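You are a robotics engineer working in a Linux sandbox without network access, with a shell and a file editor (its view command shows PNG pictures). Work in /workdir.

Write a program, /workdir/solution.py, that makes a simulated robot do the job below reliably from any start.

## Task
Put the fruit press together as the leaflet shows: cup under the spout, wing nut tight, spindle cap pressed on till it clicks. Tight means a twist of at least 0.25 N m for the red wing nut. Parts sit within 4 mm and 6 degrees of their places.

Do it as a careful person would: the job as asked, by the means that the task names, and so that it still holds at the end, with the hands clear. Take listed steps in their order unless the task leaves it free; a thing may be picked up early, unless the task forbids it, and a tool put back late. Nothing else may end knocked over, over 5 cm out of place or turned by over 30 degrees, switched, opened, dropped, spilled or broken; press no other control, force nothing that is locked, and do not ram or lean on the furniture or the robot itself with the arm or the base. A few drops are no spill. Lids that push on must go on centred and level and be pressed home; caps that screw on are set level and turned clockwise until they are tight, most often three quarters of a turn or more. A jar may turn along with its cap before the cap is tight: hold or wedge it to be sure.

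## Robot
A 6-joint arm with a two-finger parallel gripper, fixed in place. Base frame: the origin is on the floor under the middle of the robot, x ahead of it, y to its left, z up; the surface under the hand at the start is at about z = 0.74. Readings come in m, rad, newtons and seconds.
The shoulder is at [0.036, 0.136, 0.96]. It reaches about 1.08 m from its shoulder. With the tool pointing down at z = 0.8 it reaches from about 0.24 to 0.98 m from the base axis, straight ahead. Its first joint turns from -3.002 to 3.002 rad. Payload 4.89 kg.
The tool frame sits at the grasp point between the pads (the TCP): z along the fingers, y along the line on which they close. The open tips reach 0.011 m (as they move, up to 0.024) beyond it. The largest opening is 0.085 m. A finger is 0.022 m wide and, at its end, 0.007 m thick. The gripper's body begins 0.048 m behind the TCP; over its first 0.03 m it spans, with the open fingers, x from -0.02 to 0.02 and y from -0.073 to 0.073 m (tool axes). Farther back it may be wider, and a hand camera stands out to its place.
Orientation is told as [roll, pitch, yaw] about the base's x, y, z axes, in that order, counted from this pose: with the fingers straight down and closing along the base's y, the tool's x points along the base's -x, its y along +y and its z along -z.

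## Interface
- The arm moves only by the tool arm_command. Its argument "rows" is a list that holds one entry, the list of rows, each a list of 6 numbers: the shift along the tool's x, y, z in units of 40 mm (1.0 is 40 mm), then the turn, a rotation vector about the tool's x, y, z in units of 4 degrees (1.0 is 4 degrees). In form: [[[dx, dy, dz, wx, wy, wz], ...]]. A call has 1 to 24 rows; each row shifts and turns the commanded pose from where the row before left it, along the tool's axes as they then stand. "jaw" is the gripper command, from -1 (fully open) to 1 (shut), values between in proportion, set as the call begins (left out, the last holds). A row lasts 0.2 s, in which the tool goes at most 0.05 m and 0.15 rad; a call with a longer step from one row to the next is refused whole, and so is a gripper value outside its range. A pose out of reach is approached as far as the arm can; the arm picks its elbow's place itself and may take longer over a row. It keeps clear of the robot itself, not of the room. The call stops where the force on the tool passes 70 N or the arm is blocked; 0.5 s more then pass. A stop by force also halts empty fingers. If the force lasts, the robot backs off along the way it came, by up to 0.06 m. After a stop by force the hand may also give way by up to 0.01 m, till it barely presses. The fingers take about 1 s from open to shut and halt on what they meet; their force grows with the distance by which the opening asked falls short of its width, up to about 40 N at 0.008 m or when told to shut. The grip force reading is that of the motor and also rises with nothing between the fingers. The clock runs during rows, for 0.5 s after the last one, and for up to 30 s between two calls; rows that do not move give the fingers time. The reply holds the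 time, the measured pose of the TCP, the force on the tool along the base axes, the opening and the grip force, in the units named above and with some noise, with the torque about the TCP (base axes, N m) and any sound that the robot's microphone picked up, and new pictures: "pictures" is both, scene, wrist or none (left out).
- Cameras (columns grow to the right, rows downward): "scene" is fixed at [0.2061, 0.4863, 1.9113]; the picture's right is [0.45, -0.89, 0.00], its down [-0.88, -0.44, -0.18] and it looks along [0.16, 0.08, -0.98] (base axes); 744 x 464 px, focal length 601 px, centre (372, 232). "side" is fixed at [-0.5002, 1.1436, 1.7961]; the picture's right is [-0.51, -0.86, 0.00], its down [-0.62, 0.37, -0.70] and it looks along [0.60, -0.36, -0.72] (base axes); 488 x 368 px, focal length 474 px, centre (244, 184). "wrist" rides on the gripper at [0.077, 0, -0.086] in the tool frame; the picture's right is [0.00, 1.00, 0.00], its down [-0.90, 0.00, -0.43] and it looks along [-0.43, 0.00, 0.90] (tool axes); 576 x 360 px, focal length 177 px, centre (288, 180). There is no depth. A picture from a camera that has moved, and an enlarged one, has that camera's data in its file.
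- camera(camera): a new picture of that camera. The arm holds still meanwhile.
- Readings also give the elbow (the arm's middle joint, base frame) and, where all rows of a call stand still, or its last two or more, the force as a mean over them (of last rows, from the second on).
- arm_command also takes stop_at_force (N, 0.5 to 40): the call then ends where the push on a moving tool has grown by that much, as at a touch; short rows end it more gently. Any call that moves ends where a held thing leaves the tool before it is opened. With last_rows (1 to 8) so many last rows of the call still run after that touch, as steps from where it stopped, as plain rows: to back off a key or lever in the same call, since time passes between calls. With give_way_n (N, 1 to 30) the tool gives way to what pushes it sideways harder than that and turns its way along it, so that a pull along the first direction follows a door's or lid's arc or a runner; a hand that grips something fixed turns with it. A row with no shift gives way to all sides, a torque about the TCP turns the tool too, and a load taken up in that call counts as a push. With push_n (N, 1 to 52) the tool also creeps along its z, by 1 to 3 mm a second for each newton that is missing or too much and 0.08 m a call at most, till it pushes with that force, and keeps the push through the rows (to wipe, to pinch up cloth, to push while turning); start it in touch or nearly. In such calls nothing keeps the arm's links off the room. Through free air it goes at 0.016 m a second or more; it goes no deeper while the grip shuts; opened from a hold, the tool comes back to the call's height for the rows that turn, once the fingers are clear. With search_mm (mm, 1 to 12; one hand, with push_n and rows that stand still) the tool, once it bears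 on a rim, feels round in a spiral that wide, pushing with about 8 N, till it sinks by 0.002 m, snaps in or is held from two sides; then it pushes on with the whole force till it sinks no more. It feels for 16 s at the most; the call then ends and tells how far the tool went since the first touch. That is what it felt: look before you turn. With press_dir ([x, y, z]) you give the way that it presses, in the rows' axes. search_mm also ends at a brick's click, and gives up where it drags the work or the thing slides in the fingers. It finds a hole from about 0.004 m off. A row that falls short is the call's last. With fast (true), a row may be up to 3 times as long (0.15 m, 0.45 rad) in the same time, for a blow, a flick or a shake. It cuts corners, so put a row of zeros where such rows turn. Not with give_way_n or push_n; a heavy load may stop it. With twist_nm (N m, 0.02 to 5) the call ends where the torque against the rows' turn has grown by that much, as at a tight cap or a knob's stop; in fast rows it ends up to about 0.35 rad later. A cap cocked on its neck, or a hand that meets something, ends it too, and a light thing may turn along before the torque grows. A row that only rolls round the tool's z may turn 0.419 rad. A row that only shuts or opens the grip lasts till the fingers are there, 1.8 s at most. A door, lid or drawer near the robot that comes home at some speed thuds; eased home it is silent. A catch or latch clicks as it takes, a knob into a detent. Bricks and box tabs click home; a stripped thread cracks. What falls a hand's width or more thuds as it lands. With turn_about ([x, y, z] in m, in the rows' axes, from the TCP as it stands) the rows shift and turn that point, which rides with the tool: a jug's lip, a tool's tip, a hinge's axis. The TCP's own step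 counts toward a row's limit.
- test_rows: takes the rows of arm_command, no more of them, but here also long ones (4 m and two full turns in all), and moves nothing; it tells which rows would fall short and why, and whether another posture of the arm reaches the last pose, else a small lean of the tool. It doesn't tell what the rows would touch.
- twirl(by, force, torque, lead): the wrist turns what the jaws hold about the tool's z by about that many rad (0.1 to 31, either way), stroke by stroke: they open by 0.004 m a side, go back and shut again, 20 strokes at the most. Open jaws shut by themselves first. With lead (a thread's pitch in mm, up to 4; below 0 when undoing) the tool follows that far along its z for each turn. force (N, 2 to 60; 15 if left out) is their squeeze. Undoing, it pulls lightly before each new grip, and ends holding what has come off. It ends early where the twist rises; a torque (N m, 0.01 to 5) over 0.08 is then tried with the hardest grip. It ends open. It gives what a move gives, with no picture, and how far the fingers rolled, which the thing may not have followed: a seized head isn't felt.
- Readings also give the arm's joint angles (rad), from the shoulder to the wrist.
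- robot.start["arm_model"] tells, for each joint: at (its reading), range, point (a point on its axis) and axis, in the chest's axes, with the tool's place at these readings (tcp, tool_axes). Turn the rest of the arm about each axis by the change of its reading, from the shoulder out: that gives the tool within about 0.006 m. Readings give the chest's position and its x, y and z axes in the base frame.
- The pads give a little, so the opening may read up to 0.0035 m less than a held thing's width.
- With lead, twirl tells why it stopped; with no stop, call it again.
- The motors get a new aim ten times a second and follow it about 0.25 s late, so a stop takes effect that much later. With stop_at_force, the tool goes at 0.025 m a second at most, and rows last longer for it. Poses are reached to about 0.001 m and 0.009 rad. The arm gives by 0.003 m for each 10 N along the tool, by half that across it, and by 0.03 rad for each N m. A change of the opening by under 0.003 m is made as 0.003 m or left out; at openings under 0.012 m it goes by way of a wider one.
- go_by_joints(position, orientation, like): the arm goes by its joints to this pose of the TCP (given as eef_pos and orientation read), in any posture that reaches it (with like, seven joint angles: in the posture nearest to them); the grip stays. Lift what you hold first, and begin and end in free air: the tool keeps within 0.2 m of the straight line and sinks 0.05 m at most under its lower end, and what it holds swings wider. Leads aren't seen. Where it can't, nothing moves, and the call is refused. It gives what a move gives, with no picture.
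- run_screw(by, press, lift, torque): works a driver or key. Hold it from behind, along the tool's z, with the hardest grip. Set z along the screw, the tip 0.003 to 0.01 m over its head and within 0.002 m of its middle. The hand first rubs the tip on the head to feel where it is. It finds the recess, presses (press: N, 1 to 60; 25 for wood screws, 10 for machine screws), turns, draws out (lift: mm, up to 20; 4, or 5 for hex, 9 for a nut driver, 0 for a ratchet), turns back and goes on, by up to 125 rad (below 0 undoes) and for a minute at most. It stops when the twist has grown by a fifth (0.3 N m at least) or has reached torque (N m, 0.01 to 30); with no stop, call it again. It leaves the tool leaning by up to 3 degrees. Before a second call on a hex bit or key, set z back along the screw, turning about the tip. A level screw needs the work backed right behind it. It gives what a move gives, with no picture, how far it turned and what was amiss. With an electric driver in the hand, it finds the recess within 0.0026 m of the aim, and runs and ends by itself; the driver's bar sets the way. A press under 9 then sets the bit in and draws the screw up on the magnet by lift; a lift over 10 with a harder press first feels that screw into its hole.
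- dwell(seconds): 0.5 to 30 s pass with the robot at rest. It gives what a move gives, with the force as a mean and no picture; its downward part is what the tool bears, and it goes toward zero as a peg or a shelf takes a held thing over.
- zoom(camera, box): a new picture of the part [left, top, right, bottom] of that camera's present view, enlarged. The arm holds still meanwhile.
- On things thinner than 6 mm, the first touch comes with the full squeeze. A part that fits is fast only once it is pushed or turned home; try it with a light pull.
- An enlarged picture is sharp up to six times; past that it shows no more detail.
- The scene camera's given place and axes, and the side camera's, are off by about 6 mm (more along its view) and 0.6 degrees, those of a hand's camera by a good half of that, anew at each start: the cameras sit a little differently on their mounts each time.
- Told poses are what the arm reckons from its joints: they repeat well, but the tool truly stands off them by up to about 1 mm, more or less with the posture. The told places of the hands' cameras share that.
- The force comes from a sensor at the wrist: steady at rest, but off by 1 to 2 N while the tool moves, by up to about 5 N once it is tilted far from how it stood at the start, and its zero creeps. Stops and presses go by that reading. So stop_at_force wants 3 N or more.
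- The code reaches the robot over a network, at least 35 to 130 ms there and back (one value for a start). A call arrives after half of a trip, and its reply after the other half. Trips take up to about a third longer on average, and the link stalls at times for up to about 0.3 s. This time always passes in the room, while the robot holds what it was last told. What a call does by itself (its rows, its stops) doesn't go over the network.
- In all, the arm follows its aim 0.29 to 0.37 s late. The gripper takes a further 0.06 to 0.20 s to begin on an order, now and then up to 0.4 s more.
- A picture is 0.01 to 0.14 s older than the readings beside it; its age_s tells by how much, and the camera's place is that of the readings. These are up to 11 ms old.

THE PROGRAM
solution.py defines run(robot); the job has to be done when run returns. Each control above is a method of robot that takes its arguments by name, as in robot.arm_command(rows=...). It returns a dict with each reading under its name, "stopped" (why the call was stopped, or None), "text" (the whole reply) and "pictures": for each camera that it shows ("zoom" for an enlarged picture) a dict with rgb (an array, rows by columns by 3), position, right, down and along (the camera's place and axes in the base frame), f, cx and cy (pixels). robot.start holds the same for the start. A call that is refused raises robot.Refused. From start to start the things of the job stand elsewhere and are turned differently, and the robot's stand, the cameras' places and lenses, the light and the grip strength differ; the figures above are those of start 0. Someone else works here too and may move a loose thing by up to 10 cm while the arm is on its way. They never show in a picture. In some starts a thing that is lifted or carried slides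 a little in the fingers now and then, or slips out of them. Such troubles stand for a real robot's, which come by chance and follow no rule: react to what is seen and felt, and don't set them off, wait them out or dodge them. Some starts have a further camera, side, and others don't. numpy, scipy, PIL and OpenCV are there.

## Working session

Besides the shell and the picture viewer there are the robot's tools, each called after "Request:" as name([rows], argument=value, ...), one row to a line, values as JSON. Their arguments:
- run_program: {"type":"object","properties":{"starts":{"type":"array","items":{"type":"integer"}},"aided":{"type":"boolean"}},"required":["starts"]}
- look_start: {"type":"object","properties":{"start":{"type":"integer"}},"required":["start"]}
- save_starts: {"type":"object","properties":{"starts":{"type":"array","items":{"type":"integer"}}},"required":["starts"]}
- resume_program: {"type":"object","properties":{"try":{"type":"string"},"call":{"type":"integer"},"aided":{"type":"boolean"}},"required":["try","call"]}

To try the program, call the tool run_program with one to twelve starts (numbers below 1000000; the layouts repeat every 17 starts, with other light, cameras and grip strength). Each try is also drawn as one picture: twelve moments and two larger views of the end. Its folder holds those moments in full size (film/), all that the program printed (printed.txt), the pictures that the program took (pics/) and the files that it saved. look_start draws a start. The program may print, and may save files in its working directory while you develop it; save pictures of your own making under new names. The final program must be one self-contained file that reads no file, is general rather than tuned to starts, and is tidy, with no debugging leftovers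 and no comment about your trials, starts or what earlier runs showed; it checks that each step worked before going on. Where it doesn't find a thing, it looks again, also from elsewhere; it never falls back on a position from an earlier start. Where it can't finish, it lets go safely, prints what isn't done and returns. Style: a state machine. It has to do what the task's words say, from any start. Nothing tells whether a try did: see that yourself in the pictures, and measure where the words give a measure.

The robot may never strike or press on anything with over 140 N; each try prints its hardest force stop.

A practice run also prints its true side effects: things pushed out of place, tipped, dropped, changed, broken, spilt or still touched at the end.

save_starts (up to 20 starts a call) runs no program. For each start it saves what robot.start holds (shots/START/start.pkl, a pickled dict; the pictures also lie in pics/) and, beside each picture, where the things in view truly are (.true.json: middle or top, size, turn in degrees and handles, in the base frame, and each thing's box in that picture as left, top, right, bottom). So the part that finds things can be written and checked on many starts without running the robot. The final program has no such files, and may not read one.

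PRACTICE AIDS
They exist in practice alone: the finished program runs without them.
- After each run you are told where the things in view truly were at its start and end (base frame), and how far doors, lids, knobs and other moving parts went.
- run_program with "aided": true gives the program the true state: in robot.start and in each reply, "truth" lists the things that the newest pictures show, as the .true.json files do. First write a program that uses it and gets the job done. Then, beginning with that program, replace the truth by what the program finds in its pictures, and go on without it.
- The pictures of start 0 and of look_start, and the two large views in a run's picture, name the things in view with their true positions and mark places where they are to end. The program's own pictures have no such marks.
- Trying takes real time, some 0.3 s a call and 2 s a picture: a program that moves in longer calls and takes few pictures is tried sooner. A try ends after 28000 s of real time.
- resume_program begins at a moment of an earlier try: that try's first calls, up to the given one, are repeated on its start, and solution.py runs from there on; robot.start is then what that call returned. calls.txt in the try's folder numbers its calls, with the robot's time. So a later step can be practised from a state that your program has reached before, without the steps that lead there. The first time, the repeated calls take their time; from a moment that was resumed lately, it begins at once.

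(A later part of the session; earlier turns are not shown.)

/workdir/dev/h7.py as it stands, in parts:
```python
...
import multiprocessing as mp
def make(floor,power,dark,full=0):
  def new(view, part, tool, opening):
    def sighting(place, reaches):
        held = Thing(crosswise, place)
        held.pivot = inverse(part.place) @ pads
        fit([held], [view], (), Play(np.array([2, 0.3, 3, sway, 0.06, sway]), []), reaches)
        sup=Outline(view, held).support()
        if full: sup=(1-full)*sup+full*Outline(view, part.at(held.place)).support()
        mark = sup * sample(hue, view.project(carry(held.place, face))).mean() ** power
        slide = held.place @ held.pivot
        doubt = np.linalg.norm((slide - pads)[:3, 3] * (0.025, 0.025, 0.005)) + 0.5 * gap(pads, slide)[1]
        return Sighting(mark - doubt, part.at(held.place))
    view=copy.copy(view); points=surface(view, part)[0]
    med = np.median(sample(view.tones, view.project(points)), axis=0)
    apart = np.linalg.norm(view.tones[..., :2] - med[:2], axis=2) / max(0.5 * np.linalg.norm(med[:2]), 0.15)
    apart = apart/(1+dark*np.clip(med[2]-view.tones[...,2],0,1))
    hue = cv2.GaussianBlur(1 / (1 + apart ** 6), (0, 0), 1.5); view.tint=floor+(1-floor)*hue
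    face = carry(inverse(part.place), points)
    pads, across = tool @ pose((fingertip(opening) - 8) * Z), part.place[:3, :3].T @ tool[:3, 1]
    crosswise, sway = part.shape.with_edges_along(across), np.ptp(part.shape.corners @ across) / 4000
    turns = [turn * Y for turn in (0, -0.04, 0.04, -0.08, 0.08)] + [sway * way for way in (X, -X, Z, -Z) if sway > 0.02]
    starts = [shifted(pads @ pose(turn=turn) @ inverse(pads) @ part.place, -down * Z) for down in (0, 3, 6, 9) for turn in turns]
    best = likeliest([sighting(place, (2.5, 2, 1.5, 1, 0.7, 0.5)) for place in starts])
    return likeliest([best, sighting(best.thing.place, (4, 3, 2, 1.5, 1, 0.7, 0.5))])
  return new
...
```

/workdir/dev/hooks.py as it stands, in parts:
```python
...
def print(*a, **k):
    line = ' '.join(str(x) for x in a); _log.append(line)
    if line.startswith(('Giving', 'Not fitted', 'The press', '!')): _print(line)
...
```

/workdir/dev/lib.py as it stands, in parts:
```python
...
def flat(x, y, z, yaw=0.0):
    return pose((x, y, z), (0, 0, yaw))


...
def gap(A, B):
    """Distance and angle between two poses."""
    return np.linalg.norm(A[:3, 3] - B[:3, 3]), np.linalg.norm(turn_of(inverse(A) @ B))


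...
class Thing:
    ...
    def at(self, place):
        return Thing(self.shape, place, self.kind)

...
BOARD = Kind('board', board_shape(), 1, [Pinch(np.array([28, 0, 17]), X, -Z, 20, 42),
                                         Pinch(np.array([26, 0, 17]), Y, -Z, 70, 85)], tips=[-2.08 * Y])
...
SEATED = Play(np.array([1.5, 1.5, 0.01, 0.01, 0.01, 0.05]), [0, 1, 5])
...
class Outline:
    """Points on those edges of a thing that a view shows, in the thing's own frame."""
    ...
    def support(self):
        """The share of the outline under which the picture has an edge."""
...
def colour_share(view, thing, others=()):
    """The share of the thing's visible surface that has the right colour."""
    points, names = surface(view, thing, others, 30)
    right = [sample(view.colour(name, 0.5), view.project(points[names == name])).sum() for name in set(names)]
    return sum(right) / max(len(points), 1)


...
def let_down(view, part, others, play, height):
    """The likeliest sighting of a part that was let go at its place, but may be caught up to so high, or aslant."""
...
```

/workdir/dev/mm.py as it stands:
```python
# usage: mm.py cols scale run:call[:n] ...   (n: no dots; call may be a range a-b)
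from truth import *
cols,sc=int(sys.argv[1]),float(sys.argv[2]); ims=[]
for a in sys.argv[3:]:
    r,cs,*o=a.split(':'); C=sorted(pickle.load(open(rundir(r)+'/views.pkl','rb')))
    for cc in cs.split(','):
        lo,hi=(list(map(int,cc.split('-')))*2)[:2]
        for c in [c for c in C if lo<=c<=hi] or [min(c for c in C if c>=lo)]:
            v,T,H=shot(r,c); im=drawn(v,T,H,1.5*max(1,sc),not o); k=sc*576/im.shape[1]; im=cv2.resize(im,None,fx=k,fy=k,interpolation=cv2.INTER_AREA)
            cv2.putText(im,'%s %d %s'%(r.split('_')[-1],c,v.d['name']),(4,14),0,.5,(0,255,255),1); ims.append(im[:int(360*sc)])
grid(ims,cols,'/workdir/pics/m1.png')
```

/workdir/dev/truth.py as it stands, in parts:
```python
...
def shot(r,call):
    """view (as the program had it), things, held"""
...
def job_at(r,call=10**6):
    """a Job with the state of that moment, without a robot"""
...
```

```bash
cd /workdir/dev && sed -i 's/def make(floor,power,dark,full=0):/def make(floor,power,dark,xs=2,xd=0.025,full=0):/; s/np.array(\[2, 0.3, 3, sway/np.array([xs, 0.3, 3, sway/; s/(0.025, 0.025, 0.005)/(xd, xd, 0.005)/; s/Pool(4)/Pool(2)/' h7.py && OMP_NUM_THREADS=1 OPENBLAS_NUM_THREADS=1 python3 h7.py block '[(0,2,1.0,0.3),(0,2,1.0,0.6),(0,2,1.0,0.1),(0,2,1.0,0.3,0.06)]' 0;  OMP_NUM_THREADS=1 OPENBLAS_NUM_THREADS=1 python3 h7.py 'board,wing nut,plate,cap,cage,cup' '[(0,2,0),(0,2,1.0),(0,2,1.0,0.3)]' 0
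```

```text
(0, 2, 1.0, 0.3) block 37 cases, truth 19 time 0.4 marks [0.34 0.52 0.75 0.89]
  new mean [ 0.13 -0.02 -0.94] sd [1.61 1.33 1.07]  old mean [-0.57 -0.02  0.07] sd [1.56 1.33 2.19]
  vs prior mean [ 0.47 -0.   -0.  ] sd [0.41 0.02 0.95]
  turn mean [-0.01  0.97  0.01] sd [0.03 1.37 0.05]
    13/12:159 [-2.43  1.94 -0.42  0.09 -0.84 -0.09  0.68  1.   -2.78  1.93  0.38]
    18/44:123 [ 2.69  0.17 -3.19  0.01 -0.05 -0.02  0.81  1.   -1.19  0.17 -0.1 ]
    18/45:184 [-2.75 -2.05  1.29 -0.04 -0.66  0.04  0.76  1.   -2.69 -2.05  1.22]
    18/47:178 [ 0.12 -2.55 -0.61 -0.02  1.54  0.02  0.68  1.   -0.52 -2.56 -0.05]
    19/104:437 [-3.08 -1.01  0.77  0.02 -3.12 -0.04  0.8   1.   -3.21 -1.    1.02]
    24/117:381 [ 2.88  1.03 -1.12  0.01  2.38 -0.03  0.79  1.    0.88  1.04  0.66]
(0, 2, 1.0, 0.6) block 37 cases, truth 19 time 0.4 marks [0.38 0.54 0.76 0.89]
  new mean [-0.08 -0.03 -0.71] sd [1.62 1.33 1.17]  old mean [-0.57 -0.02  0.07] sd [1.56 1.33 2.19]
  vs prior mean [0.33 0.   0.12] sd [0.59 0.02 1.06]
  turn mean [-0.    0.94  0.02] sd [0.02 1.32 0.04]
    13/12:159 [-3.42  1.92  1.07  0.07 -0.24  0.13  0.83  1.   -2.78  1.93  0.38]
    18/44:123 [ 2.82  0.18 -3.11  0.01  2.03 -0.02  0.81  1.   -1.19  0.17 -0.1 ]
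    18/45:184 [-2.75 -2.05  1.29 -0.02 -0.67  0.02  0.76  1.   -2.69 -2.05  1.22]
    18/47:178 [-0.49 -2.55 -0.08 -0.01  1.28  0.01  0.71  1.   -0.52 -2.56 -0.05]
    19/104:437 [-2.94 -1.01  0.69  0.02 -2.83 -0.03  0.79  1.   -3.21 -1.    1.02]
(0, 2, 1.0, 0.1) block 37 cases, truth 19 time 0.4 marks [0.33 0.5  0.74 0.89]
  new mean [ 0.16 -0.03 -1.02] sd [1.41 1.33 1.  ]  old mean [-0.57 -0.02  0.07] sd [1.56 1.33 2.19]
  vs prior mean [0.44 0.   0.02] sd [0.58 0.02 1.09]
  turn mean [-0.    0.83  0.02] sd [0.03 1.62 0.05]
    18/45:184 [-2.5  -2.04  1.06 -0.03 -0.57  0.02  0.76  1.   -2.69 -2.05  1.22]
    18/47:178 [ 0.63 -2.55 -1.04 -0.02  1.76  0.03  0.56  1.   -0.52 -2.56 -0.05]
    19/104:437 [-3.1  -1.01  0.79  0.02 -3.15 -0.04  0.8   1.   -3.21 -1.    1.02]
    24/117:381 [ 2.82  1.02 -1.02  0.02  2.35 -0.03  0.78  1.    0.88  1.04  0.66]
(0, 2, 1.0, 0.3, 0.06) block 37 cases, truth 19 time 0.3 marks [0.34 0.52 0.74 0.89]
  new mean [ 0.13 -0.02 -0.94] sd [1.61 1.33 1.06]  old mean [-0.57 -0.02  0.07] sd [1.56 1.33 2.19]
  vs prior mean [ 0.39 -0.    0.04] sd [0.53 0.02 1.07]
  turn mean [-0.01  0.96  0.01] sd [0.03 1.43 0.05]
    13/12:159 [-2.43  1.94 -0.42  0.09 -0.84 -0.09  0.64  1.   -2.78  1.93  0.38]
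    18/44:123 [ 2.65  0.19 -3.08  0.01  0.   -0.01  0.79  1.   -1.19  0.17 -0.1 ]
    18/45:184 [-2.75 -2.05  1.29 -0.04 -0.66  0.04  0.76  1.   -2.69 -2.05  1.22]
    18/47:178 [ 0.12 -2.55 -0.61 -0.02  1.54  0.02  0.66  1.   -0.52 -2.56 -0.05]
    19/104:437 [-3.08 -1.01  0.77  0.02 -3.12 -0.04  0.8   1.   -3.21 -1.    1.02]
    24/117:381 [ 2.88  1.03 -1.12  0.01  2.38 -0.03  0.78  1.    0.88  1.04  0.66]
(0, 2, 0) board 46 cases, truth 24 time 1.7 marks [0.48 0.59 0.67 0.79]
  new mean [ 0.5   0.04 -0.71] sd [1.06 0.93 0.87]  old mean [ 0.51  0.03 -0.76] sd [1.06 0.93 0.88]
  vs prior mean [ 0.19 -0.09  1.23] sd [0.54 0.38 0.79]
  turn mean [0.03 0.23 0.09] sd [0.29 0.38 0.42]
    24/117:320 [ 2.43  1.67 -1.62  0.87  0.61  0.29  0.53  1.    2.43  1.67 -1.62]
(0, 2, 1.0) board 46 cases, truth 24 time 1.8 marks [0.5  0.63 0.68 0.8 ]
  new mean [ 0.51  0.04 -0.69] sd [1.08 0.93 0.87]  old mean [ 0.51  0.03 -0.76] sd [1.06 0.93 0.88]
  vs prior mean [ 0.18 -0.11  1.21] sd [0.55 0.4  0.76]
  turn mean [0.04 0.23 0.09] sd [0.28 0.38 0.42]
    24/117:320 [ 2.42  1.66 -1.6   0.86  0.6   0.31  0.54  1.    2.43  1.67 -1.62]
(0, 2, 1.0, 0.3) board 46 cases, truth 24 time 1.6 marks [0.5  0.63 0.68 0.81]
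  new mean [ 0.51  0.04 -0.68] sd [1.06 0.93 0.88]  old mean [ 0.51  0.03 -0.76] sd [1.06 0.93 0.88]
  vs prior mean [ 0.17 -0.1   1.2 ] sd [0.48 0.37 0.75]
  turn mean [0.05 0.25 0.07] sd [0.28 0.38 0.42]
    24/117:320 [ 2.45  1.67 -1.62  0.86  0.64  0.27  0.54  1.    2.43  1.67 -1.62]
(0, 2, 0) wing nut 18 cases, truth 0 time 0.7 marks [0.51 0.55 0.64 0.71]
  vs prior mean [ 0.79 -0.1  -1.08] sd [0.42 0.27 1.39]
  turn mean [-0.01  0.45 -0.  ] sd [0.06 0.24 0.02]
(0, 2, 1.0) wing nut 18 cases, truth 0 time 0.8 marks [0.55 0.59 0.67 0.73]
  vs prior mean [ 0.8  -0.09 -1.07] sd [0.4  0.25 1.37]
  turn mean [-0.02  0.48 -0.  ] sd [0.05 0.23 0.02]
(0, 2, 1.0, 0.3) wing nut 18 cases, truth 0 time 0.8 marks [0.56 0.57 0.68 0.72]
  vs prior mean [ 0.38 -0.08 -0.66] sd [0.26 0.26 1.32]
  turn mean [-0.03  0.16 -0.  ] sd [0.09 0.25 0.02]
(0, 2, 0) plate 18 cases, truth 0 time 1.6 marks [0.34 0.44 0.5  0.66]
  vs prior mean [ 0.23 -0.08 -0.31] sd [0.38 0.28 0.71]
  turn mean [-0.    0.13  0.05] sd [0.19 0.15 0.08]
(0, 2, 1.0) plate 18 cases, truth 0 time 1.4 marks [0.37 0.46 0.52 0.67]
  vs prior mean [ 0.23 -0.08 -0.31] sd [0.38 0.28 0.71]
  turn mean [0.01 0.13 0.05] sd [0.18 0.15 0.08]
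(0, 2, 1.0, 0.3) plate 18 cases, truth 0 time 1.4 marks [0.37 0.47 0.52 0.67]
  vs prior mean [ 0.18 -0.07 -0.24] sd [0.29 0.28 0.64]
  turn mean [0.01 0.11 0.02] sd [0.18 0.16 0.09]
(0, 2, 0) cap 32 cases, truth 0 time 0.7 marks [0.26 0.44 0.49 0.58]
  vs prior mean [ 0.16 -0.3   0.07] sd [0.69 0.32 1.27]
  turn mean [-0.02  0.08  0.  ] sd [0.02 0.28 0.  ]
(0, 2, 1.0) cap 32 cases, truth 0 time 0.7 marks [0.29 0.48 0.52 0.61]
  vs prior mean [ 0.19 -0.3   0.05] sd [0.71 0.32 1.27]
  turn mean [-0.02  0.13  0.  ] sd [0.03 0.26 0.  ]
(0, 2, 1.0, 0.3) cap 32 cases, truth 0 time 0.5 marks [0.28 0.48 0.52 0.63]
  vs prior mean [ 0.11 -0.32  0.24] sd [0.29 0.35 1.03]
  turn mean [-0.04  0.29  0.  ] sd [0.05 1.04 0.  ]
(0, 2, 0) cage 32 cases, truth 32 time 3.5 marks [0.39 0.42 0.49 0.57]
  new mean [ 0.31 -0.06 -1.54] sd [0.93 1.15 1.04]  old mean [ 0.3  -0.07 -1.53] sd [0.94 1.14 1.01]
  turn mean [-0.03 -0.01  0.04] sd [0.7  0.23 0.41]
    19/103:84 [ 1.65 -2.66 -1.92 -0.04 -0.18  1.32  0.53  1.    1.65 -2.66 -1.92]
    24/110:104 [ 2.4  -1.06 -2.41 -0.37 -0.34  0.    0.49  1.    2.4  -1.06 -2.41]
    24/117:75 [ 2.21  1.33 -2.53  0.11 -0.03 -0.17  0.49  1.    2.21  1.33 -2.53]
(0, 2, 1.0) cage 32 cases, truth 32 time 3.7 marks [0.39 0.43 0.5  0.57]
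  new mean [ 0.31 -0.06 -1.54] sd [0.93 1.15 1.04]  old mean [ 0.3  -0.07 -1.53] sd [0.94 1.14 1.01]
  turn mean [-0.03 -0.01  0.04] sd [0.7  0.23 0.41]
    19/103:84 [ 1.65 -2.66 -1.92 -0.04 -0.18  1.32  0.54  1.    1.65 -2.66 -1.92]
    24/110:104 [ 2.39 -1.05 -2.41 -0.37 -0.34  0.    0.51  1.    2.4  -1.06 -2.41]
    24/117:75 [ 2.21  1.33 -2.53  0.11 -0.03 -0.17  0.5   1.    2.21  1.33 -2.53]
(0, 2, 1.0, 0.3) cage 32 cases, truth 32 time 3.9 marks [0.39 0.43 0.5  0.57]
  new mean [ 0.31 -0.06 -1.54] sd [0.92 1.16 1.04]  old mean [ 0.3  -0.07 -1.53] sd [0.94 1.14 1.01]
  turn mean [-0.03  0.01  0.04] sd [0.71 0.22 0.39]
    19/103:84 [ 1.65 -2.66 -1.92 -0.04 -0.19  1.31  0.54  1.    1.65 -2.66 -1.92]
    24/110:104 [ 2.39 -1.02 -2.4  -0.38 -0.31 -0.05  0.51  1.    2.4  -1.06 -2.41]
    24/114:74 [ 0.57  2.27 -1.69  0.11  0.38 -0.44  0.55  1.    0.71  2.16 -1.82]
    24/117:75 [ 2.22  1.34 -2.55  0.11 -0.04 -0.19  0.5   1.    2.21  1.33 -2.53]
(0, 2, 0) cup 29 cases, truth 29 time 1.1 marks [0.38 0.47 0.55 0.65]
  new mean [-0.42 -0.06 -0.25] sd [0.95 1.12 0.81]  old mean [-0.44 -0.06 -0.24] sd [0.95 1.11 0.85]
  turn mean [-0.03 -0.25 -0.01] sd [0.21 0.26 0.04]
    16/8:61 [-2.39 -0.23 -1.4  -0.26 -0.27 -0.03  0.63  1.   -2.37 -0.22 -1.38]
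    17/0:31 [-2.41  2.12 -0.39  0.18 -0.6   0.02  0.59  1.   -2.41  2.12 -0.39]
    19/105:57 [-2.35 -1.26 -0.89  0.09 -0.6  -0.04  0.45  1.   -2.35 -1.26 -0.89]
    24/111:28 [-0.14  2.42 -0.39 -0.2   0.05  0.04  0.55  1.   -0.14  2.42 -0.39]
(0, 2, 1.0) cup 29 cases, truth 29 time 1.1 marks [0.41 0.5  0.59 0.67]
  new mean [-0.42 -0.06 -0.25] sd [0.96 1.12 0.81]  old mean [-0.44 -0.06 -0.24] sd [0.95 1.11 0.85]
  turn mean [-0.02 -0.25 -0.01] sd [0.22 0.27 0.04]
    16/8:61 [-2.39 -0.23 -1.4  -0.26 -0.27 -0.03  0.63  1.   -2.37 -0.22 -1.38]
    17/0:31 [-2.41  2.12 -0.39  0.18 -0.6   0.03  0.62  1.   -2.41  2.12 -0.39]
    19/105:57 [-2.35 -1.26 -0.89  0.1  -0.6  -0.03  0.53  1.   -2.35 -1.26 -0.89]
    24/111:28 [-0.14  2.42 -0.39 -0.19  0.06  0.06  0.57  1.   -0.14  2.42 -0.39]
(0, 2, 1.0, 0.3) cup 29 cases, truth 29 time 1.1 marks [0.41 0.49 0.59 0.67]
  new mean [-0.24 -0.07 -0.35] sd [1.07 1.12 0.7 ]  old mean [-0.44 -0.06 -0.24] sd [0.95 1.11 0.85]
  turn mean [-0.02 -0.13 -0.  ] sd [0.23 0.42 0.04]
    16/8:61 [-2.33 -0.21 -1.42 -0.29 -0.23 -0.08  0.63  1.   -2.37 -0.22 -1.38]
    17/0:31 [-2.58  2.12 -0.29  0.17 -0.71 -0.01  0.62  1.   -2.41  2.12 -0.39]
    19/105:57 [-2.66 -1.29 -0.67  0.08 -0.74 -0.07  0.53  1.   -2.35 -1.26 -0.89]
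    24/111:28 [-0.59  2.42 -0.11 -0.19 -0.19  0.09  0.59  1.   -0.14  2.42 -0.39]
```

```bash
cd /workdir && python3 dev/sm.py '024*'; cd dev;  OMP_NUM_THREADS=1 OPENBLAS_NUM_THREADS=1 python3 h7.py 'pan,stave' '[(0,2,0),(0,2,1.0,0.6)]' 0 | cut -c1-150 | grep -v '^    '
```

```text
024_start110: ~wing nut@15 1,; ~stand@33 aigD; cup@45 2,(0.70); pan@67 1,(0.57); cage@91 1,(0.40); s3@109 0,(0.66 4 -1 0 -0 -0 -0); s2@129 1,(0.80); s4@150 0,(0.82); s1@170 1,(0.80); s5@190 1,(0.80); s10@210 1,(0.80); s6@231 1,(0.78); s9@252 2,(0.80); s7@272 0,(0.80); s8@292 2,(0.82); ^board@312 2,; board 1@331 aigll9,-2,(0.33); ^board@352 0,; board 2@370 aigll-3,(0.74); block 2@389 0,(0.72); block 1@411 -0,(0.75); plate@433 1,(0.70); wing nut@453 17,18,18,17,10,s*13T(0.58 -0 0 -3 0 2 -63); cap@585 aigcl1,P(0.70)<finish@611> !cup 1.3/0/0 pan 0.9/0/0 cage 1.3/0/0 board 0.3/-0/0 block 0 

024_start111: cup@15 0,(0.95); pan@37 1,(0.63); cage@61 1,(0.41); s3@79 1,(0.79); s2@99 1,(0.83); s4@120 1,(0.66); s5@141 2,(0.83); s1@162 0,(0.79); s6@182 2,(0.81); s10@202 2,(0.81 3 0 -0 -0 -0 0); s7@222 l2,(0.86 3 -0 -0 0 -0 -0); s9@245 2,(0.79); s8@265 2,(0.71); ^board@286 aigc<recover@296><retrieve@297>1,; board 1@317 aigll62,62,61,61,61,61,61,62,62,-2,(0.63); ^board@352 l1,; board 2@372 aigll3,3,3,3,3,3,3,-3,(0.36); block 2@405 0,(0.74); block 1@429 lllll-11,(0.87); plate@461 1,(0.73); wing nut@481 aigc<recover@491><retrieve@492>10,s*13T(0.84 1 -1 -0 0 -1 -10); cap@617 aigcl1,P(0.67)<finish@644> !cup 1.6/-0/0 pan 1.3/1/0 cage 2.2/1/0 board 1.1/0/0 block 1 

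024_start112: ~cap@15 -0,; cup@34 0,(0.85); pan@56 l0,(0.56); cage@82 0,(0.39); s4@100 1,(0.69); s3@120 0,(0.79); s5@141 0,(0.75); s2@161 0,(0.76); s6@182 0,(0.55 -8 0 0 0 -0 -0)<retrieve@202>gll1,(0.78 3 -0 -0 -0 -0 -1); s1@220 1,(0.79); s7@240 1,(0.75); s10@261 1,(0.79); s8@281 0,(0.77); s9@302 1,(0.74); ^board@322 0,; board 1@340 aigll-4,(0.59); ^board@359 1,; board 2@377 aigll-4,(0.29); block 1@396 l-2,(0.82); block 2@420 -2,(0.81); plate@442 -0,(0.74); wing nut@462 17,18,18,11,s*13T(0.54 -2 -1 -2 -1 2 -68); cap@592 aigcl1,P(0.63)<finish@619> !cup 1.4/-0/0 pan 0.5/1/0 cage 1.2/-2/0 board 1.6/-0/0 block 

024_start113: cup@15 2,(0.60); pan@37 1,(0.60); cage@63 1,(0.42); s4@81 0,(0.81); s3@102 1,(0.82); s5@124 1,(0.69); s2@145 1,(0.85); s6@165 1,(0.83); s1@185 0,(0.87); s7@206 2,(0.82); s10@227 2,(0.86); s8@247 1,(0.82); s9@268 6,(0.88); ^board@289 1,; board 1@307 aigll-3,(0.40); ^board@326 1,; board 2@345 aigll-3,(0.72); block 2@364 aig<recover@373><retrieve@374>1,(0.78); block 1@398 1,(0.81); plate@421 1,(0.77); wing nut@441 16,15,19,18,19,17,21,17,19,cl10,s*13T(0.82 0 -1 -1 -0 -1 -74); cap@587 aigcl1,P(0.64)<finish@613> !cup 1.0/-0/0 pan 1.2/-1/0 cage 1.8/-1/0 board 0.6/-0/0 bloc 

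024_start114: cup@15 -0,(0.93); pan@37 1,(0.69); cage@61 1,(0.44); s4@79 1,(0.79); s3@100 1,(0.84); s5@121 2,(0.81 3 -1 -0 -0 -0 0); s2@141 1,(0.81); s6@161 1,(0.75); s1@182 1,(0.82); s7@202 2,(0.81); s10@223 2,(0.85); s8@243 2,(0.75); s9@264 65,6,(0.86); ^board@286 1,; board 1@304 aigll10,9,9,9,9,9,10,10,10,11,10,10,10,<recover@345>(0.70); ^board@347 1,; board 2@365 aigll-3,(0.45); block 1@384 0,(0.83); block 2@406 1,(0.82); plate@428 1,(0.75); wing nut@448 10,s*13T(0.83 1 -0 -1 0 0 -112); cap@572 aigcl2,P(0.71)<finish@599> !cup 1.5/0/0 pan 1.2/0/0 cage 1.0/1/0 board 1.2/1/0 block 1. 

024_start115: cup@15 -0,(0.93); pan@37 -0,(0.72); cage@61 -0,(0.42); s3@79 -0,(0.82); s4@100 -1,(0.83); s2@121 0,(0.83); s5@142 -1,(0.87); s1@163 0,(0.78); s6@184 -1,(0.86); s10@205 1,(0.85); s7@226 -0,(0.79); s9@247 2,(0.81); s8@267 1,(0.83); ^board@288 -0,; board 1@307 aigll-4,(0.75); ^board@326 0,; board 2@347 aigll10,10,10,10,-4,(0.36); block 1@374 -1,(0.61); block 2@396 0,(0.62); plate@418 -0,(0.76); wing nut@438 11,s*13T(0.80 -1 0 -1 0 1 -67); cap@562 aigcl1,P(0.74)<finish@589> !cup 1.0/-0/0 pan 0.7/0/0 cage 0.3/-2/0 board 0.7/0/0 block  

024_start116: ~wing nut@15 1,; ~stand@33 aigD; cup@45 1,(0.66); pan@67 1,(0.57); cage@91 a2,(0.36); s2@112 2,(0.71); s3@132 1,(0.74); s1@152 1,(0.71); s4@174 2,(0.54 -7 -0 0 0 -0 -0)<retrieve@194>gll3,(0.73 3 -1 -0 -0 -0 -0); s10@212 2,(0.80); s5@233 1,(0.77); s9@253 2,(0.71); s6@273 1,(0.62); s8@295 2,(0.72 3 -0 -0 0 -0 0); s7@315 2,(0.69); ^board@335 2,; board 1@355 aigll62,62,2,-1,-2,(0.36); ^board@380 l0,; board 2@401 aigll9,-3,(0.64); block 2@422 aigc<recover@432><retrieve@433><survey@440>2,(0.74 5 2 0 0 0 1); ~block@470 1,; block 1@488 7,1,(0.79); plate@513 1,(0.72); wing nut@533 17,17,13,s*13T(0.73 -1 1 -0 -0 2 -62); cap@661 aigcl1,P(0.67)<finish@687>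 !cup 1.0/-0/0 pan 1.4/1/0 cage 1.1/0/0 board 0.3/1/0 block 3 

024_start117: cup@16 1,(0.64); pan@38 0,(0.51); cage@62 0,(0.40); s4@80 1,(0.82); s5@101 0,(0.86); s3@122 1,(0.77); s6@143 1,(0.76); s2@163 lll2,(0.73); s7@189 l-0,(0.83); s1@211 1,(0.69); s8@232 1,(0.84); s10@253 1,(0.67); s9@273 1,(0.72); ^board@293 2,; board 1@312 aigll-2,(0.38); ^board@331 0,; board 2@349 aigll-4,(0.68); block 2@368 -2,(0.71 -3 -1 0 0 -0 0); block 1@390 1,(0.81); plate@412 0,(0.77); wing nut@432 14,18,16,17,10,s*13T(0.71 -0 1 -1 -0 2 -84); cap@563 aigcl1,P(0.69)<finish@590> !cup 1.2/0/0 pan 1.5/0/0 cage 1.5/1/0 board 0.8/1/0 block 2. 

(0, 2, 0) pan 40 cases, truth 40 time 2.3 marks [0.27 0.53 0.7  0.8 ]
  new mean [ 0.05  0.23 -1.54] sd [1.21 1.16 1.47]  old mean [ 0.23  0.15 -1.48] sd [1.08 1.1  1.08]
  turn mean [-0.3   0.12  0.2 ] sd [1.11 0.54 0.88]
(0, 2, 1.0, 0.6) pan 40 cases, truth 40 time 2.4 marks [0.26 0.53 0.71 0.81]
  new mean [ 0.02  0.23 -1.51] sd [1.36 1.15 1.34]  old mean [ 0.23  0.15 -1.48] sd [1.08 1.1  1.08]
  turn mean [-0.3   0.1   0.13] sd [1.11 0.5  0.89]
(0, 2, 0) stave 244 cases, truth 244 time 0.3 marks [0.25 0.52 0.68 0.82]
  new mean [-0.13 -0.07 -0.49] sd [0.93 0.76 0.91]  old mean [-0.15 -0.07 -0.41] sd [1.04 0.76 1.22]
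  turn mean [ 0.    0.11 -0.  ] sd [0.01 0.49 0.01]
(0, 2, 1.0, 0.6) stave 244 cases, truth 244 time 0.3 marks [0.38 0.59 0.76 0.89]
  new mean [ 0.06 -0.07 -0.53] sd [1.31 0.76 0.79]  old mean [-0.15 -0.07 -0.41] sd [1.04 0.76 1.22]
  turn mean [ 0.    0.23 -0.  ] sd [0.   0.74 0.01]
```

```bash
cd /workdir && awk '/board 1 CHOOSE #304/,/board 1 CHECK/' runs/024_start114/log.txt | cut -c1-230; awk '/board 2 CHOOSE #372/,/board 2 CHECK/' runs/024_start111/log.txt | cut -c1-230
```

```text
board 1 CHOOSE #304-304 cpu0.1 pitch -0 tip [20.5  0.  34.3] roll 1.0/1.0
   #305 t601.3 jaw=0.27 z255.6 F [-0.2, -0.2, 1.1] M [0.04, -0.03, -0.01] w31.5/0N 
board 1 APPROACH #304-306 cpu0.0
board 1 AIM #306-307 cpu0.2 board:0.76 dboard[0.0 0.2 0.1 | 0.2 0.2 0.1] Tstand(2.1 -1.0 -0.3 0 t0) Tcage(0.4 -0.3 -0.2 1 t0) Tpan(0.2 -0.5 -0.2 1 t0)
   #309 t606.6 stop_at_force=4.00 z231.3 F [-0.8, -0.9, 4.5] M [0.13, -0.16, 0.0] w31.5/1N 
   #310 t608.7 jaw=0.72 z232.2 F [-0.2, -0.5, 5.0] M [0.03, -0.26, 0.01] w18.9/30N 
board 1 GRASP #307-311 cpu0.0
board 1 ALIGN #311-313 cpu1.2 slide[0.7 0.0 1.2 | -0.1 0.2 -0.4] Tstand(2.1 -1.0 -0.3 0 t0) Tcage(0.4 -0.3 -0.2 1 t0) Tpan(0.2 -0.5 -0.2 1 t0)
board 1 ALIGN #313-315 cpu1.6 slide[0.1 0.0 -0.2 | -0.0 0.0 0.1] Tstand(2.1 -1.0 -0.3 0 t0) Tcage(0.4 -0.3 -0.2 1 t0) Tpan(0.2 -0.5 -0.2 1 t0)
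   #316 t621.0 stop_at_force=5.00 z205.7 F [-0.7, -0.8, 0.4] M [0.14, -0.11, 0.0] w18.9/30N 
   #318 t626.5 stop_at_force=5.00 z168.2 F [-0.3, -1.1, 0.5] M [0.15, -0.04, -0.01] w18.9/30N 
   #320 t629.1 stop_at_force=5.00 z157.2 F [-0.5, -0.4, 0.4] M [0.04, -0.08, 0.02] w18.9/29N stopped in row 9: touch STOP
   short 9.7 [0.0 0.0 0.0 | 0.0 0.0 0.0]
   #322 t632.6 stop_at_force=5.00 z156.7 F [-0.5, -0.7, 1.7] M [0.11, -0.14, 0.02] w18.9/30N stopped in row 7: touch STOP
   short 9.2 [0.9 0.0 0.0 | 0.0 0.0 0.0]
   #324 t636.1 stop_at_force=5.00 z156.3 F [-0.6, -0.4, 0.5] M [0.06, -0.13, 0.01] w18.9/30N stopped in row 6: touch STOP
   short 8.8 [0.0 0.9 0.0 | 0.0 0.0 0.0]
   #326 t639.6 stop_at_force=5.00 z156.1 F [-0.4, 0.3, 1.8] M [-0.07, -0.1, 0.0] w18.9/29N stopped in row 7: touch STOP
   short 8.6 [0.0 -0.9 0.0 | 0.0 0.0 0.0]
   #328 t643.0 stop_at_force=5.00 z156.4 F [-0.3, 0.0, 1.8] M [-0.02, -0.1, 0.01] w18.9/30N stopped in row 6: touch STOP
   short 8.9 [-0.9 0.0 0.0 | 0.0 0.0 0.0]
   #330 t646.5 stop_at_force=5.00 z156.1 F [-0.3, -0.4, 1.7] M [0.11, -0.13, 0.01] w18.9/30N stopped in row 7: touch STOP
   short 8.6 [0.0 0.0 0.0 | 0.0 0.0 1.1]
   #332 t649.8 stop_at_force=5.00 z157.3 F [-0.3, -0.3, 1.6] M [0.04, -0.06, 0.02] w18.4/30N stopped in row 5: touch STOP
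   short 9.8 [0.0 0.0 0.0 | 0.0 0.0 -1.1]
   #334 t653.1 stop_at_force=5.00 z158.0 F [-0.6, 0.2, 1.3] M [0.02, -0.07, 0.01] w17.9/30N stopped in row 6: touch STOP
   short 10.5 [1.8 0.0 0.0 | 0.0 0.0 0.0]
   #336 t656.5 stop_at_force=5.00 z158.0 F [-0.7, -1.1, 1.5] M [0.2, -0.16, 0.0] w17.9/30N stopped in row 6: touch STOP
   short 10.5 [0.0 1.8 0.0 | 0.0 0.0 0.0]
   #338 t660.1 stop_at_force=5.00 z158.1 F [-0.3, -0.1, 1.2] M [0.07, -0.12, -0.02] w17.9/30N stopped in row 6: touch STOP
   short 10.6 [0.0 -1.8 0.0 | 0.0 0.0 0.0]
   #340 t663.6 stop_at_force=5.00 z157.8 F [-0.6, 0.0, 0.9] M [0.08, -0.12, -0.01] w17.9/30N stopped in row 7: touch STOP
   short 10.3 [-1.8 0.0 0.0 | 0.0 0.0 0.0]
   #342 t667.1 stop_at_force=5.00 z157.8 F [0.0, -0.7, 1.1] M [0.14, -0.09, -0.01] w17.9/30N stopped in row 6: touch STOP
   short 10.3 [0.0 0.0 0.0 | 0.0 0.0 2.3]
   #344 t670.5 stop_at_force=5.00 z157.7 F [-0.3, -0.4, 1.8] M [0.1, -0.15, -0.01] w17.9/30N stopped in row 6: touch STOP
   short 10.2 [0.0 0.0 0.0 | 0.0 0.0 -2.3]
   #345 t672.7 z215.3 F [-0.8, -1.1, 1.3] M [0.16, -0.12, -0.01] w12.0/1N stopped in row 9: the held thing left the tool; the commanded pose is now the measured one STOP
board 1 INSERT #315-345 cpu0.3 Tstand(2.1 -1.0 -0.3 0 t0) Tcage(1.4 2.7 -0.2 -0 t0) Tpan(0.2 -0.5 -0.2 1 t0)
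board 1 RECOVER #345-345 cpu0.0
   #346 t674.1 jaw=0.27 z215.6 F [-0.8, -0.9, 1.3] M [0.14, -0.13, 0.0] w31.3/0N 
board 1 RELEASE #345-346 cpu0.0
   check 0.70 [2.3 -1.1 0.0 | 0.1 0.0 1.1]
board 1 CHECK #346-347 cpu1.8 board:0.71,0.71,0.71,0.71 dboard[2.3 -1.1 0.0 | 0.1 0.0 1.1] Tstand(2.1 -1.0 -0.3 0 t0) Tcage(1.4 2.7 -0.2 -0 t0) Tpan(0.2 -0.5 -0.2 1 t0)
board 2 CHOOSE #372-372 cpu0.1 pitch -0 tip [20.5  0.  34.3] roll -1.5/0.1
   #373 t733.9 jaw=0.27 z263.3 F [0.3, 0.4, -0.3] M [-0.03, 0.04, 0.0] w31.2/0N 
board 2 APPROACH #372-374 cpu0.1
board 2 AIM #374-375 cpu0.2 board:0.70 dboard[0.2 0.0 -0.1 | 0.1 -0.1 -0.0] Tstand(-1.0 1.2 -0.2 1 t0) Tcage(-0.6 -0.3 -0.1 -0 t0) Tpan(-1.8 0.2 -0.2 -0 t0) Tboard(-0.9 0.2 -0.3 0 t0)
   #377 t741.5 stop_at_force=4.00 z231.2 F [0.3, 0.0, 1.5] M [-0.02, 0.03, 0.01] w31.2/0N 
   #378 t743.8 jaw=0.72 z231.8 F [0.6, 0.3, 2.2] M [-0.06, 0.07, -0.01] w18.9/45N 
board 2 GRASP #375-379 cpu0.0
board 2 ALIGN #379-381 cpu1.9 slide[0.4 -0.1 0.3 | -0.1 -0.3 -0.6] Tstand(-1.0 1.2 -0.2 1 t0) Tcage(-0.6 -0.3 -0.1 -0 t0) Tpan(-1.8 0.2 -0.2 -0 t0) Tboard(-0.6 -0.8 0.9 1 t0)
board 2 ALIGN #381-383 cpu1.6 slide[0.1 0.1 -0.1 | 0.1 -0.0 0.1] Tstand(-1.0 1.2 -0.2 1 t0) Tcage(-0.6 -0.3 -0.1 -0 t0) Tpan(-1.8 0.2 -0.2 -0 t0) Tboard(-0.6 -0.8 0.9 1 t0)
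   #384 t756.8 stop_at_force=5.00 z204.5 F [0.6, 0.0, -0.2] M [-0.02, 0.08, 0.01] w18.9/45N 
   #386 t762.3 stop_at_force=5.00 z166.9 F [0.3, 0.1, -0.3] M [0.0, 0.03, 0.0] w18.9/44N 
   #388 t765.8 stop_at_force=5.00 z149.6 F [0.2, 0.5, 0.4] M [-0.08, 0.0, 0.0] w18.9/44N stopped in row 14: touch STOP
   short 2.9 [0.0 0.0 0.0 | 0.0 0.0 0.0]
   #390 t769.1 stop_at_force=5.00 z149.5 F [0.9, 0.4, 0.5] M [-0.02, 0.06, 0.01] w18.9/45N stopped in row 6: touch STOP
   short 2.8 [0.9 0.0 0.0 | 0.0 0.0 0.0]
   #392 t772.5 stop_at_force=5.00 z149.4 F [0.3, 0.6, 0.9] M [-0.04, 0.06, 0.0] w18.9/45N stopped in row 6: touch STOP
   short 2.7 [0.0 0.9 0.0 | 0.0 0.0 0.0]
   #394 t776.0 stop_at_force=5.00 z149.3 F [1.0, 0.6, 0.4] M [-0.05, 0.05, 0.01] w18.9/45N stopped in row 6: touch STOP
   short 2.6 [0.0 -0.9 0.0 | 0.0 0.0 0.0]
   #396 t779.4 stop_at_force=5.00 z149.5 F [1.2, -0.5, 0.2] M [0.04, 0.0, -0.01] w18.9/44N stopped in row 6: touch STOP
   short 2.8 [-0.9 0.0 0.0 | 0.0 0.0 0.0]
   #398 t782.9 stop_at_force=5.00 z149.7 F [0.3, 0.4, 0.5] M [-0.05, 0.05, 0.0] w18.9/45N stopped in row 6: touch STOP
   short 3.0 [0.0 0.0 0.0 | 0.0 0.0 1.1]
   #400 t786.3 stop_at_force=5.00 z149.7 F [0.1, 0.7, 0.6] M [-0.09, 0.0, 0.0] w18.9/45N stopped in row 6: touch STOP
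   short 3.0 [0.0 0.0 0.0 | 0.0 0.0 -1.1]
   #402 t790.4 stop_at_force=5.00 z143.8 F [0.7, 0.7, 1.1] M [-0.1, 0.02, 0.0] w18.9/45N stopped in row 10: touch STOP
   short -2.9 [1.8 0.0 0.0 | 0.0 0.0 0.0]
board 2 INSERT #383-402 cpu0.2 Tstand(-1.0 1.2 -0.2 1 t0) Tcage(-0.6 0.7 -0.1 -0 t0) Tpan(-1.8 -0.8 -0.2 -0 t0) Tboard(-0.5 -0.2 0.9 0 t0)
   #403 t791.7 jaw=0.46 z143.8 F [0.2, 0.4, 0.7] M [-0.07, 0.04, -0.01] w22.7/0N 
board 2 RELEASE #402-404 cpu0.1
   check 0.36 [0.6 -0.1 0.1 | 0.1 0.3 -0.4]
board 2 CHECK #404-405 cpu1.4 board:0.37,0.37,0.37,0.36 dboard[0.6 -0.1 0.1 | 0.1 0.3 -0.4] Tstand(-1.0 1.2 -0.2 1 t0) Tcage(-0.6 0.7 -0.1 -0 t0) Tpan(-1.8 -0.8 -0.2 -0 t0) Tboard(-1.7 0.9 -0.0 0 t0)
```

```bash
cd /workdir && awk '/wing nut CHOOSE #441/,/wing nut SCREW/' runs/024_start113/log.txt | cut -c1-230;  cd dev; python3 mm.py 3 1 024_start114:312-346
```

```text
wing nut CHOOSE #441-441 cpu0.1 pitch -0 tip [0. 0. 4.] roll -0.8/-0.1
   #442 t836.1 jaw=-0.22 z229.3 F [0.9, 0.5, 0.7] M [-0.09, 0.13, -0.01] w52.8/0N 
wing nut APPROACH #441-444 cpu0.2 wing nut:0.74 dwing nut[-0.3 0.6 0.0 | 0.0 0.0 0.1] Tstand(2.5 -0.8 0.4 -0 t0) Tcage(0.5 -1.4 0.3 0 t0)
wing nut AIM #444-446 cpu0.2 wing nut:0.71 dwing nut[-0.1 -0.1 0.0 | -0.0 0.0 -0.1] Tstand(2.5 -0.8 0.4 -0 t0) Tcage(0.5 -1.4 0.3 0 t0)
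   #448 t844.5 stop_at_force=4.00 z27.4 F [0.7, 0.8, 1.1] M [-0.14, 0.12, 0.0] w52.8/0N 
   #449 t846.5 jaw=0.43 z27.4 F [0.7, 0.4, 0.7] M [-0.09, 0.13, -0.01] w31.2/29N 
wing nut GRASP #446-450 cpu0.0
   centre 0.86 [0.4 -0.1 0.0 | -0.0 0.0 0.0]
wing nut CARRY #450-453 cpu0.4 cage:0.35 dstand[0.4 -0.1 0.0 | -0.0 0.0 0.0] dcage[-0.1 -0.3 0.0 | -0.0 -0.0 -0.0] Tstand(2.0 -0.9 0.4 -0 t0) Tcage(0.2 -1.5 0.3 0 t0)
wing nut ALIGN #453-455 cpu0.7 slide[1.5 -0.1 -2.2 | 0.1 0.5 -0.0] Tstand(2.0 -0.9 0.4 -0 t0) Tcage(0.2 -1.5 0.3 0 t0)
   #456 t859.2 stop_at_force=5.00 z224.4 F [-0.7, 0.9, -0.5] M [-0.06, 0.07, -0.02] w31.2/29N stopped in row 16: touch STOP
   short 16.1 [0.0 0.0 0.0 | 0.0 0.0 0.0]
   #458 t862.4 stop_at_force=5.00 z223.1 F [-1.2, 1.9, -2.1] M [-0.01, 0.21, 0.01] w31.2/29N stopped in row 6: touch STOP
   short 14.8 [0.9 0.0 0.0 | 0.0 0.0 0.0]
   #460 t865.3 stop_at_force=5.00 z227.4 F [-1.4, 2.0, -1.0] M [-0.04, 0.12, -0.03] w31.2/29N stopped in row 4: touch STOP
   short 19.1 [0.0 0.9 0.0 | 0.0 0.0 0.0]
   #462 t868.7 stop_at_force=5.00 z225.9 F [-2.2, 1.8, 0.0] M [-0.1, 0.18, -0.01] w31.2/30N stopped in row 7: touch STOP
   short 17.6 [0.0 -0.9 0.0 | 0.0 0.0 0.0]
   #464 t871.7 stop_at_force=5.00 z227.3 F [-1.2, 0.9, -0.8] M [-0.06, 0.14, -0.01] w31.2/30N stopped in row 5: touch STOP
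   short 19.0 [-0.9 0.0 0.0 | 0.0 0.0 0.0]
   #466 t875.1 stop_at_force=5.00 z225.1 F [0.3, 0.3, -1.6] M [-0.04, 0.07, -0.02] w31.2/30N stopped in row 7: touch STOP
   short 16.8 [1.8 0.0 0.0 | 0.0 0.0 0.0]
   #468 t878.0 stop_at_force=5.00 z229.5 F [-0.5, 3.2, -1.1] M [0.05, 0.18, -0.02] w31.2/30N stopped in row 4: touch STOP
   short 21.2 [0.0 1.8 0.0 | 0.0 0.0 0.0]
   #470 t881.6 stop_at_force=5.00 z225.4 F [-1.5, 1.4, -0.5] M [-0.02, 0.24, -0.02] w31.2/30N stopped in row 8: touch STOP
   short 17.1 [0.0 -1.8 0.0 | 0.0 0.0 0.0]
   #472 t884.4 stop_at_force=5.00 z227.7 F [-2.1, 0.6, -2.6] M [-0.02, 0.16, 0.0] w31.2/30N stopped in row 4: touch STOP
   short 19.4 [-1.8 0.0 0.0 | 0.0 0.0 0.0]
wing nut INSERT #455-473 cpu0.2
   centre 0.90 [-0.0 -0.2 0.0 | -0.0 0.0 0.0]
wing nut CARRY #473-476 cpu0.4 cage:0.31 dstand[-0.0 -0.2 0.0 | -0.0 0.0 0.0] dcage[-0.1 -0.0 0.0 | -0.0 0.0 0.0] Tstand(2.0 -0.7 0.4 -0 t0) Tcage(0.1 -1.4 0.3 0 t0)
wing nut ALIGN #476-478 cpu0.7 slide[-0.4 -0.0 0.1 | 0.0 1.0 0.0] Tstand(2.0 -0.7 0.4 -0 t0) Tcage(0.1 -1.4 0.3 0 t0)
   #479 t895.6 stop_at_force=5.00 z218.5 F [0.8, 0.8, -1.9] M [-0.1, 0.23, 0.02] w31.2/30N stopped in row 18: touch STOP
   short 10.1 [0.0 0.0 0.0 | 0.0 0.0 0.0]
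wing nut INSERT #478-479 cpu0.0
   #480 t896.9 jaw=-0.22 z218.6 F [0.9, 0.7, 1.0] M [-0.12, 0.12, -0.01] w52.1/0N 
wing nut REGRIP #479-482 cpu0.1
wing nut AIM #482-483 cpu5.2 wing nut:0.80,0.79,0.79,0.42 dwing nut[-0.5 0.8 0.4 | -0.1 -0.3 0.4] Tstand(2.0 -0.7 0.4 -0 t0) Tcage(0.1 -1.4 0.3 0 t0)
   #485 t908.9 stop_at_force=4.00 z221.1 F [0.7, -0.2, 0.9] M [0.02, 0.11, 0.02] w52.1/0N 
   #486 t911.0 jaw=0.43 z221.2 F [0.7, -0.2, 0.9] M [0.0, 0.1, 0.0] w31.5/30N 
wing nut GRASP #483-486 cpu0.0
   #487 t914.7 push_n=5.00 twist_nm=0.15 z220.2 F [0.8, -0.1, 4.8] M [-0.12, 0.11, 0.03] w31.5/30N 
   short 9.7 2.6979841668582734
wing nut SCREW #486-487 cpu0.0
```

View /workdir/pics/m1.png

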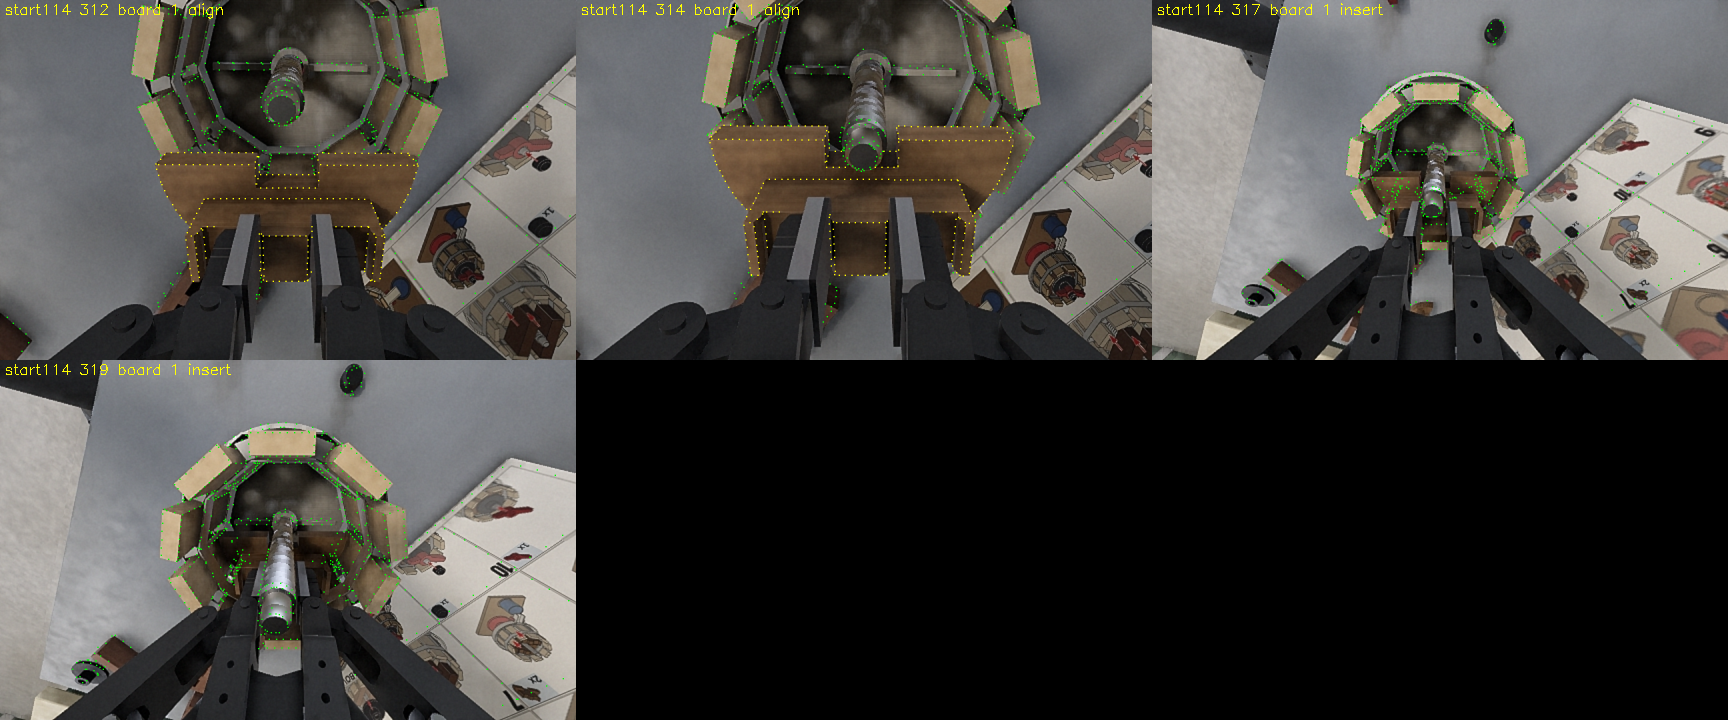

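```bash
cd /workdir/dev && cat > k3.py <<'E'
from truth import *
for r in sorted(glob.glob('/workdir/runs/024*')+glob.glob('/workdir/runs/019*')):
    V=pickle.load(open(r+'/views.pkl','rb'))
    for c,d in V.items():
        if d['name'] in ('board 1 check','board 2 check'):
            v,T,H=shot(r,c); j=job_at(r,c-1); b=min([t for t in T if t.kind is BOARD],key=lambda t:gap(t.place,j.part.place)[0]+gap(t.place,j.part.place)[1]*50); O=[t for t in T if t is not b]
            o=Outline(v,b,O); s='%s %d %s sup %.2f share %.2f seen %.2f'%(r[-12:],c,d['name'],o.support(),colour_share(v,b,O),o.seen)
            if d['name'].startswith('board 1') :
                g=b.at(b.place@flat(0,0,0,np.pi)); m,g=let_down(v,g,T,SEATED,14); o=Outline(v,g,T); s+='   absent: mark %.2f sup %.2f share %.2f seen %.2f'%(m,o.support(),colour_share(v,g,T),o.seen)
            print(s)
E
python3 k3.py
```

```text
019_start102 424 board 1 check sup 0.65 share 0.68 seen 0.38   absent: mark 0.01 sup 0.40 share 0.00 seen 0.26
019_start104 370 board 1 check sup 0.68 share 0.83 seen 0.36   absent: mark 0.03 sup 0.37 share 0.03 seen 0.25
019_start104 422 board 2 check sup 0.72 share 0.64 seen 0.64
019_start105 366 board 1 check sup 0.69 share 0.69 seen 0.39   absent: mark 0.05 sup 0.47 share 0.04 seen 0.26
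019_start106 335 board 1 check sup 0.70 share 0.76 seen 0.32   absent: mark 0.02 sup 0.39 share 0.01 seen 0.25
019_start106 382 board 2 check sup 0.77 share 0.90 seen 0.58
019_start108 369 board 1 check sup 0.61 share 0.72 seen 0.35   absent: mark 0.00 sup 0.35 share 0.00 seen 0.26
019_start108 413 board 2 check sup 0.74 share 0.57 seen 0.57
019_start109 336 board 1 check sup 0.72 share 0.75 seen 0.33   absent: mark 0.01 sup 0.37 share 0.00 seen 0.23
024_start110 352 board 1 check sup 0.66 share 0.71 seen 0.30   absent: mark 0.01 sup 0.31 share 0.01 seen 0.23
024_start110 389 board 2 check sup 0.78 share 0.91 seen 0.58
024_start111 352 board 1 check sup 0.79 share 0.62 seen 0.69   absent: mark 0.00 sup 0.36 share 0.00 seen 0.60
024_start111 405 board 2 check sup 0.70 share 0.52 seen 0.36
024_start112 359 board 1 check sup 0.64 share 0.84 seen 0.57   absent: mark 0.00 sup 0.32 share 0.00 seen 0.64
024_start112 396 board 2 check sup 0.61 share 0.76 seen 0.27
024_start113 326 board 1 check sup 0.67 share 0.73 seen 0.35   absent: mark 0.00 sup 0.39 share 0.00 seen 0.25
024_start113 364 board 2 check sup 0.76 share 0.89 seen 0.66
024_start114 347 board 1 check sup 0.78 share 0.80 seen 0.75   absent: mark 0.00 sup 0.32 share 0.00 seen 0.90
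024_start114 384 board 2 check sup 0.72 share 0.93 seen 0.32
024_start115 326 board 1 check sup 0.79 share 0.90 seen 0.68   absent: mark 0.00 sup 0.38 share 0.00 seen 0.56
024_start115 374 board 2 check sup 0.60 share 0.71 seen 0.35
024_start116 380 board 1 check sup 0.64 share 0.86 seen 0.30   absent: mark 0.02 sup 0.29 share 0.02 seen 0.21
024_start116 422 board 2 check sup 0.69 share 0.87 seen 0.56
024_start117 331 board 1 check sup 0.65 share 0.92 seen 0.30   absent: mark 0.02 sup 0.41 share 0.01 seen 0.24
024_start117 368 board 2 check sup 0.77 share 0.78 seen 0.60
```

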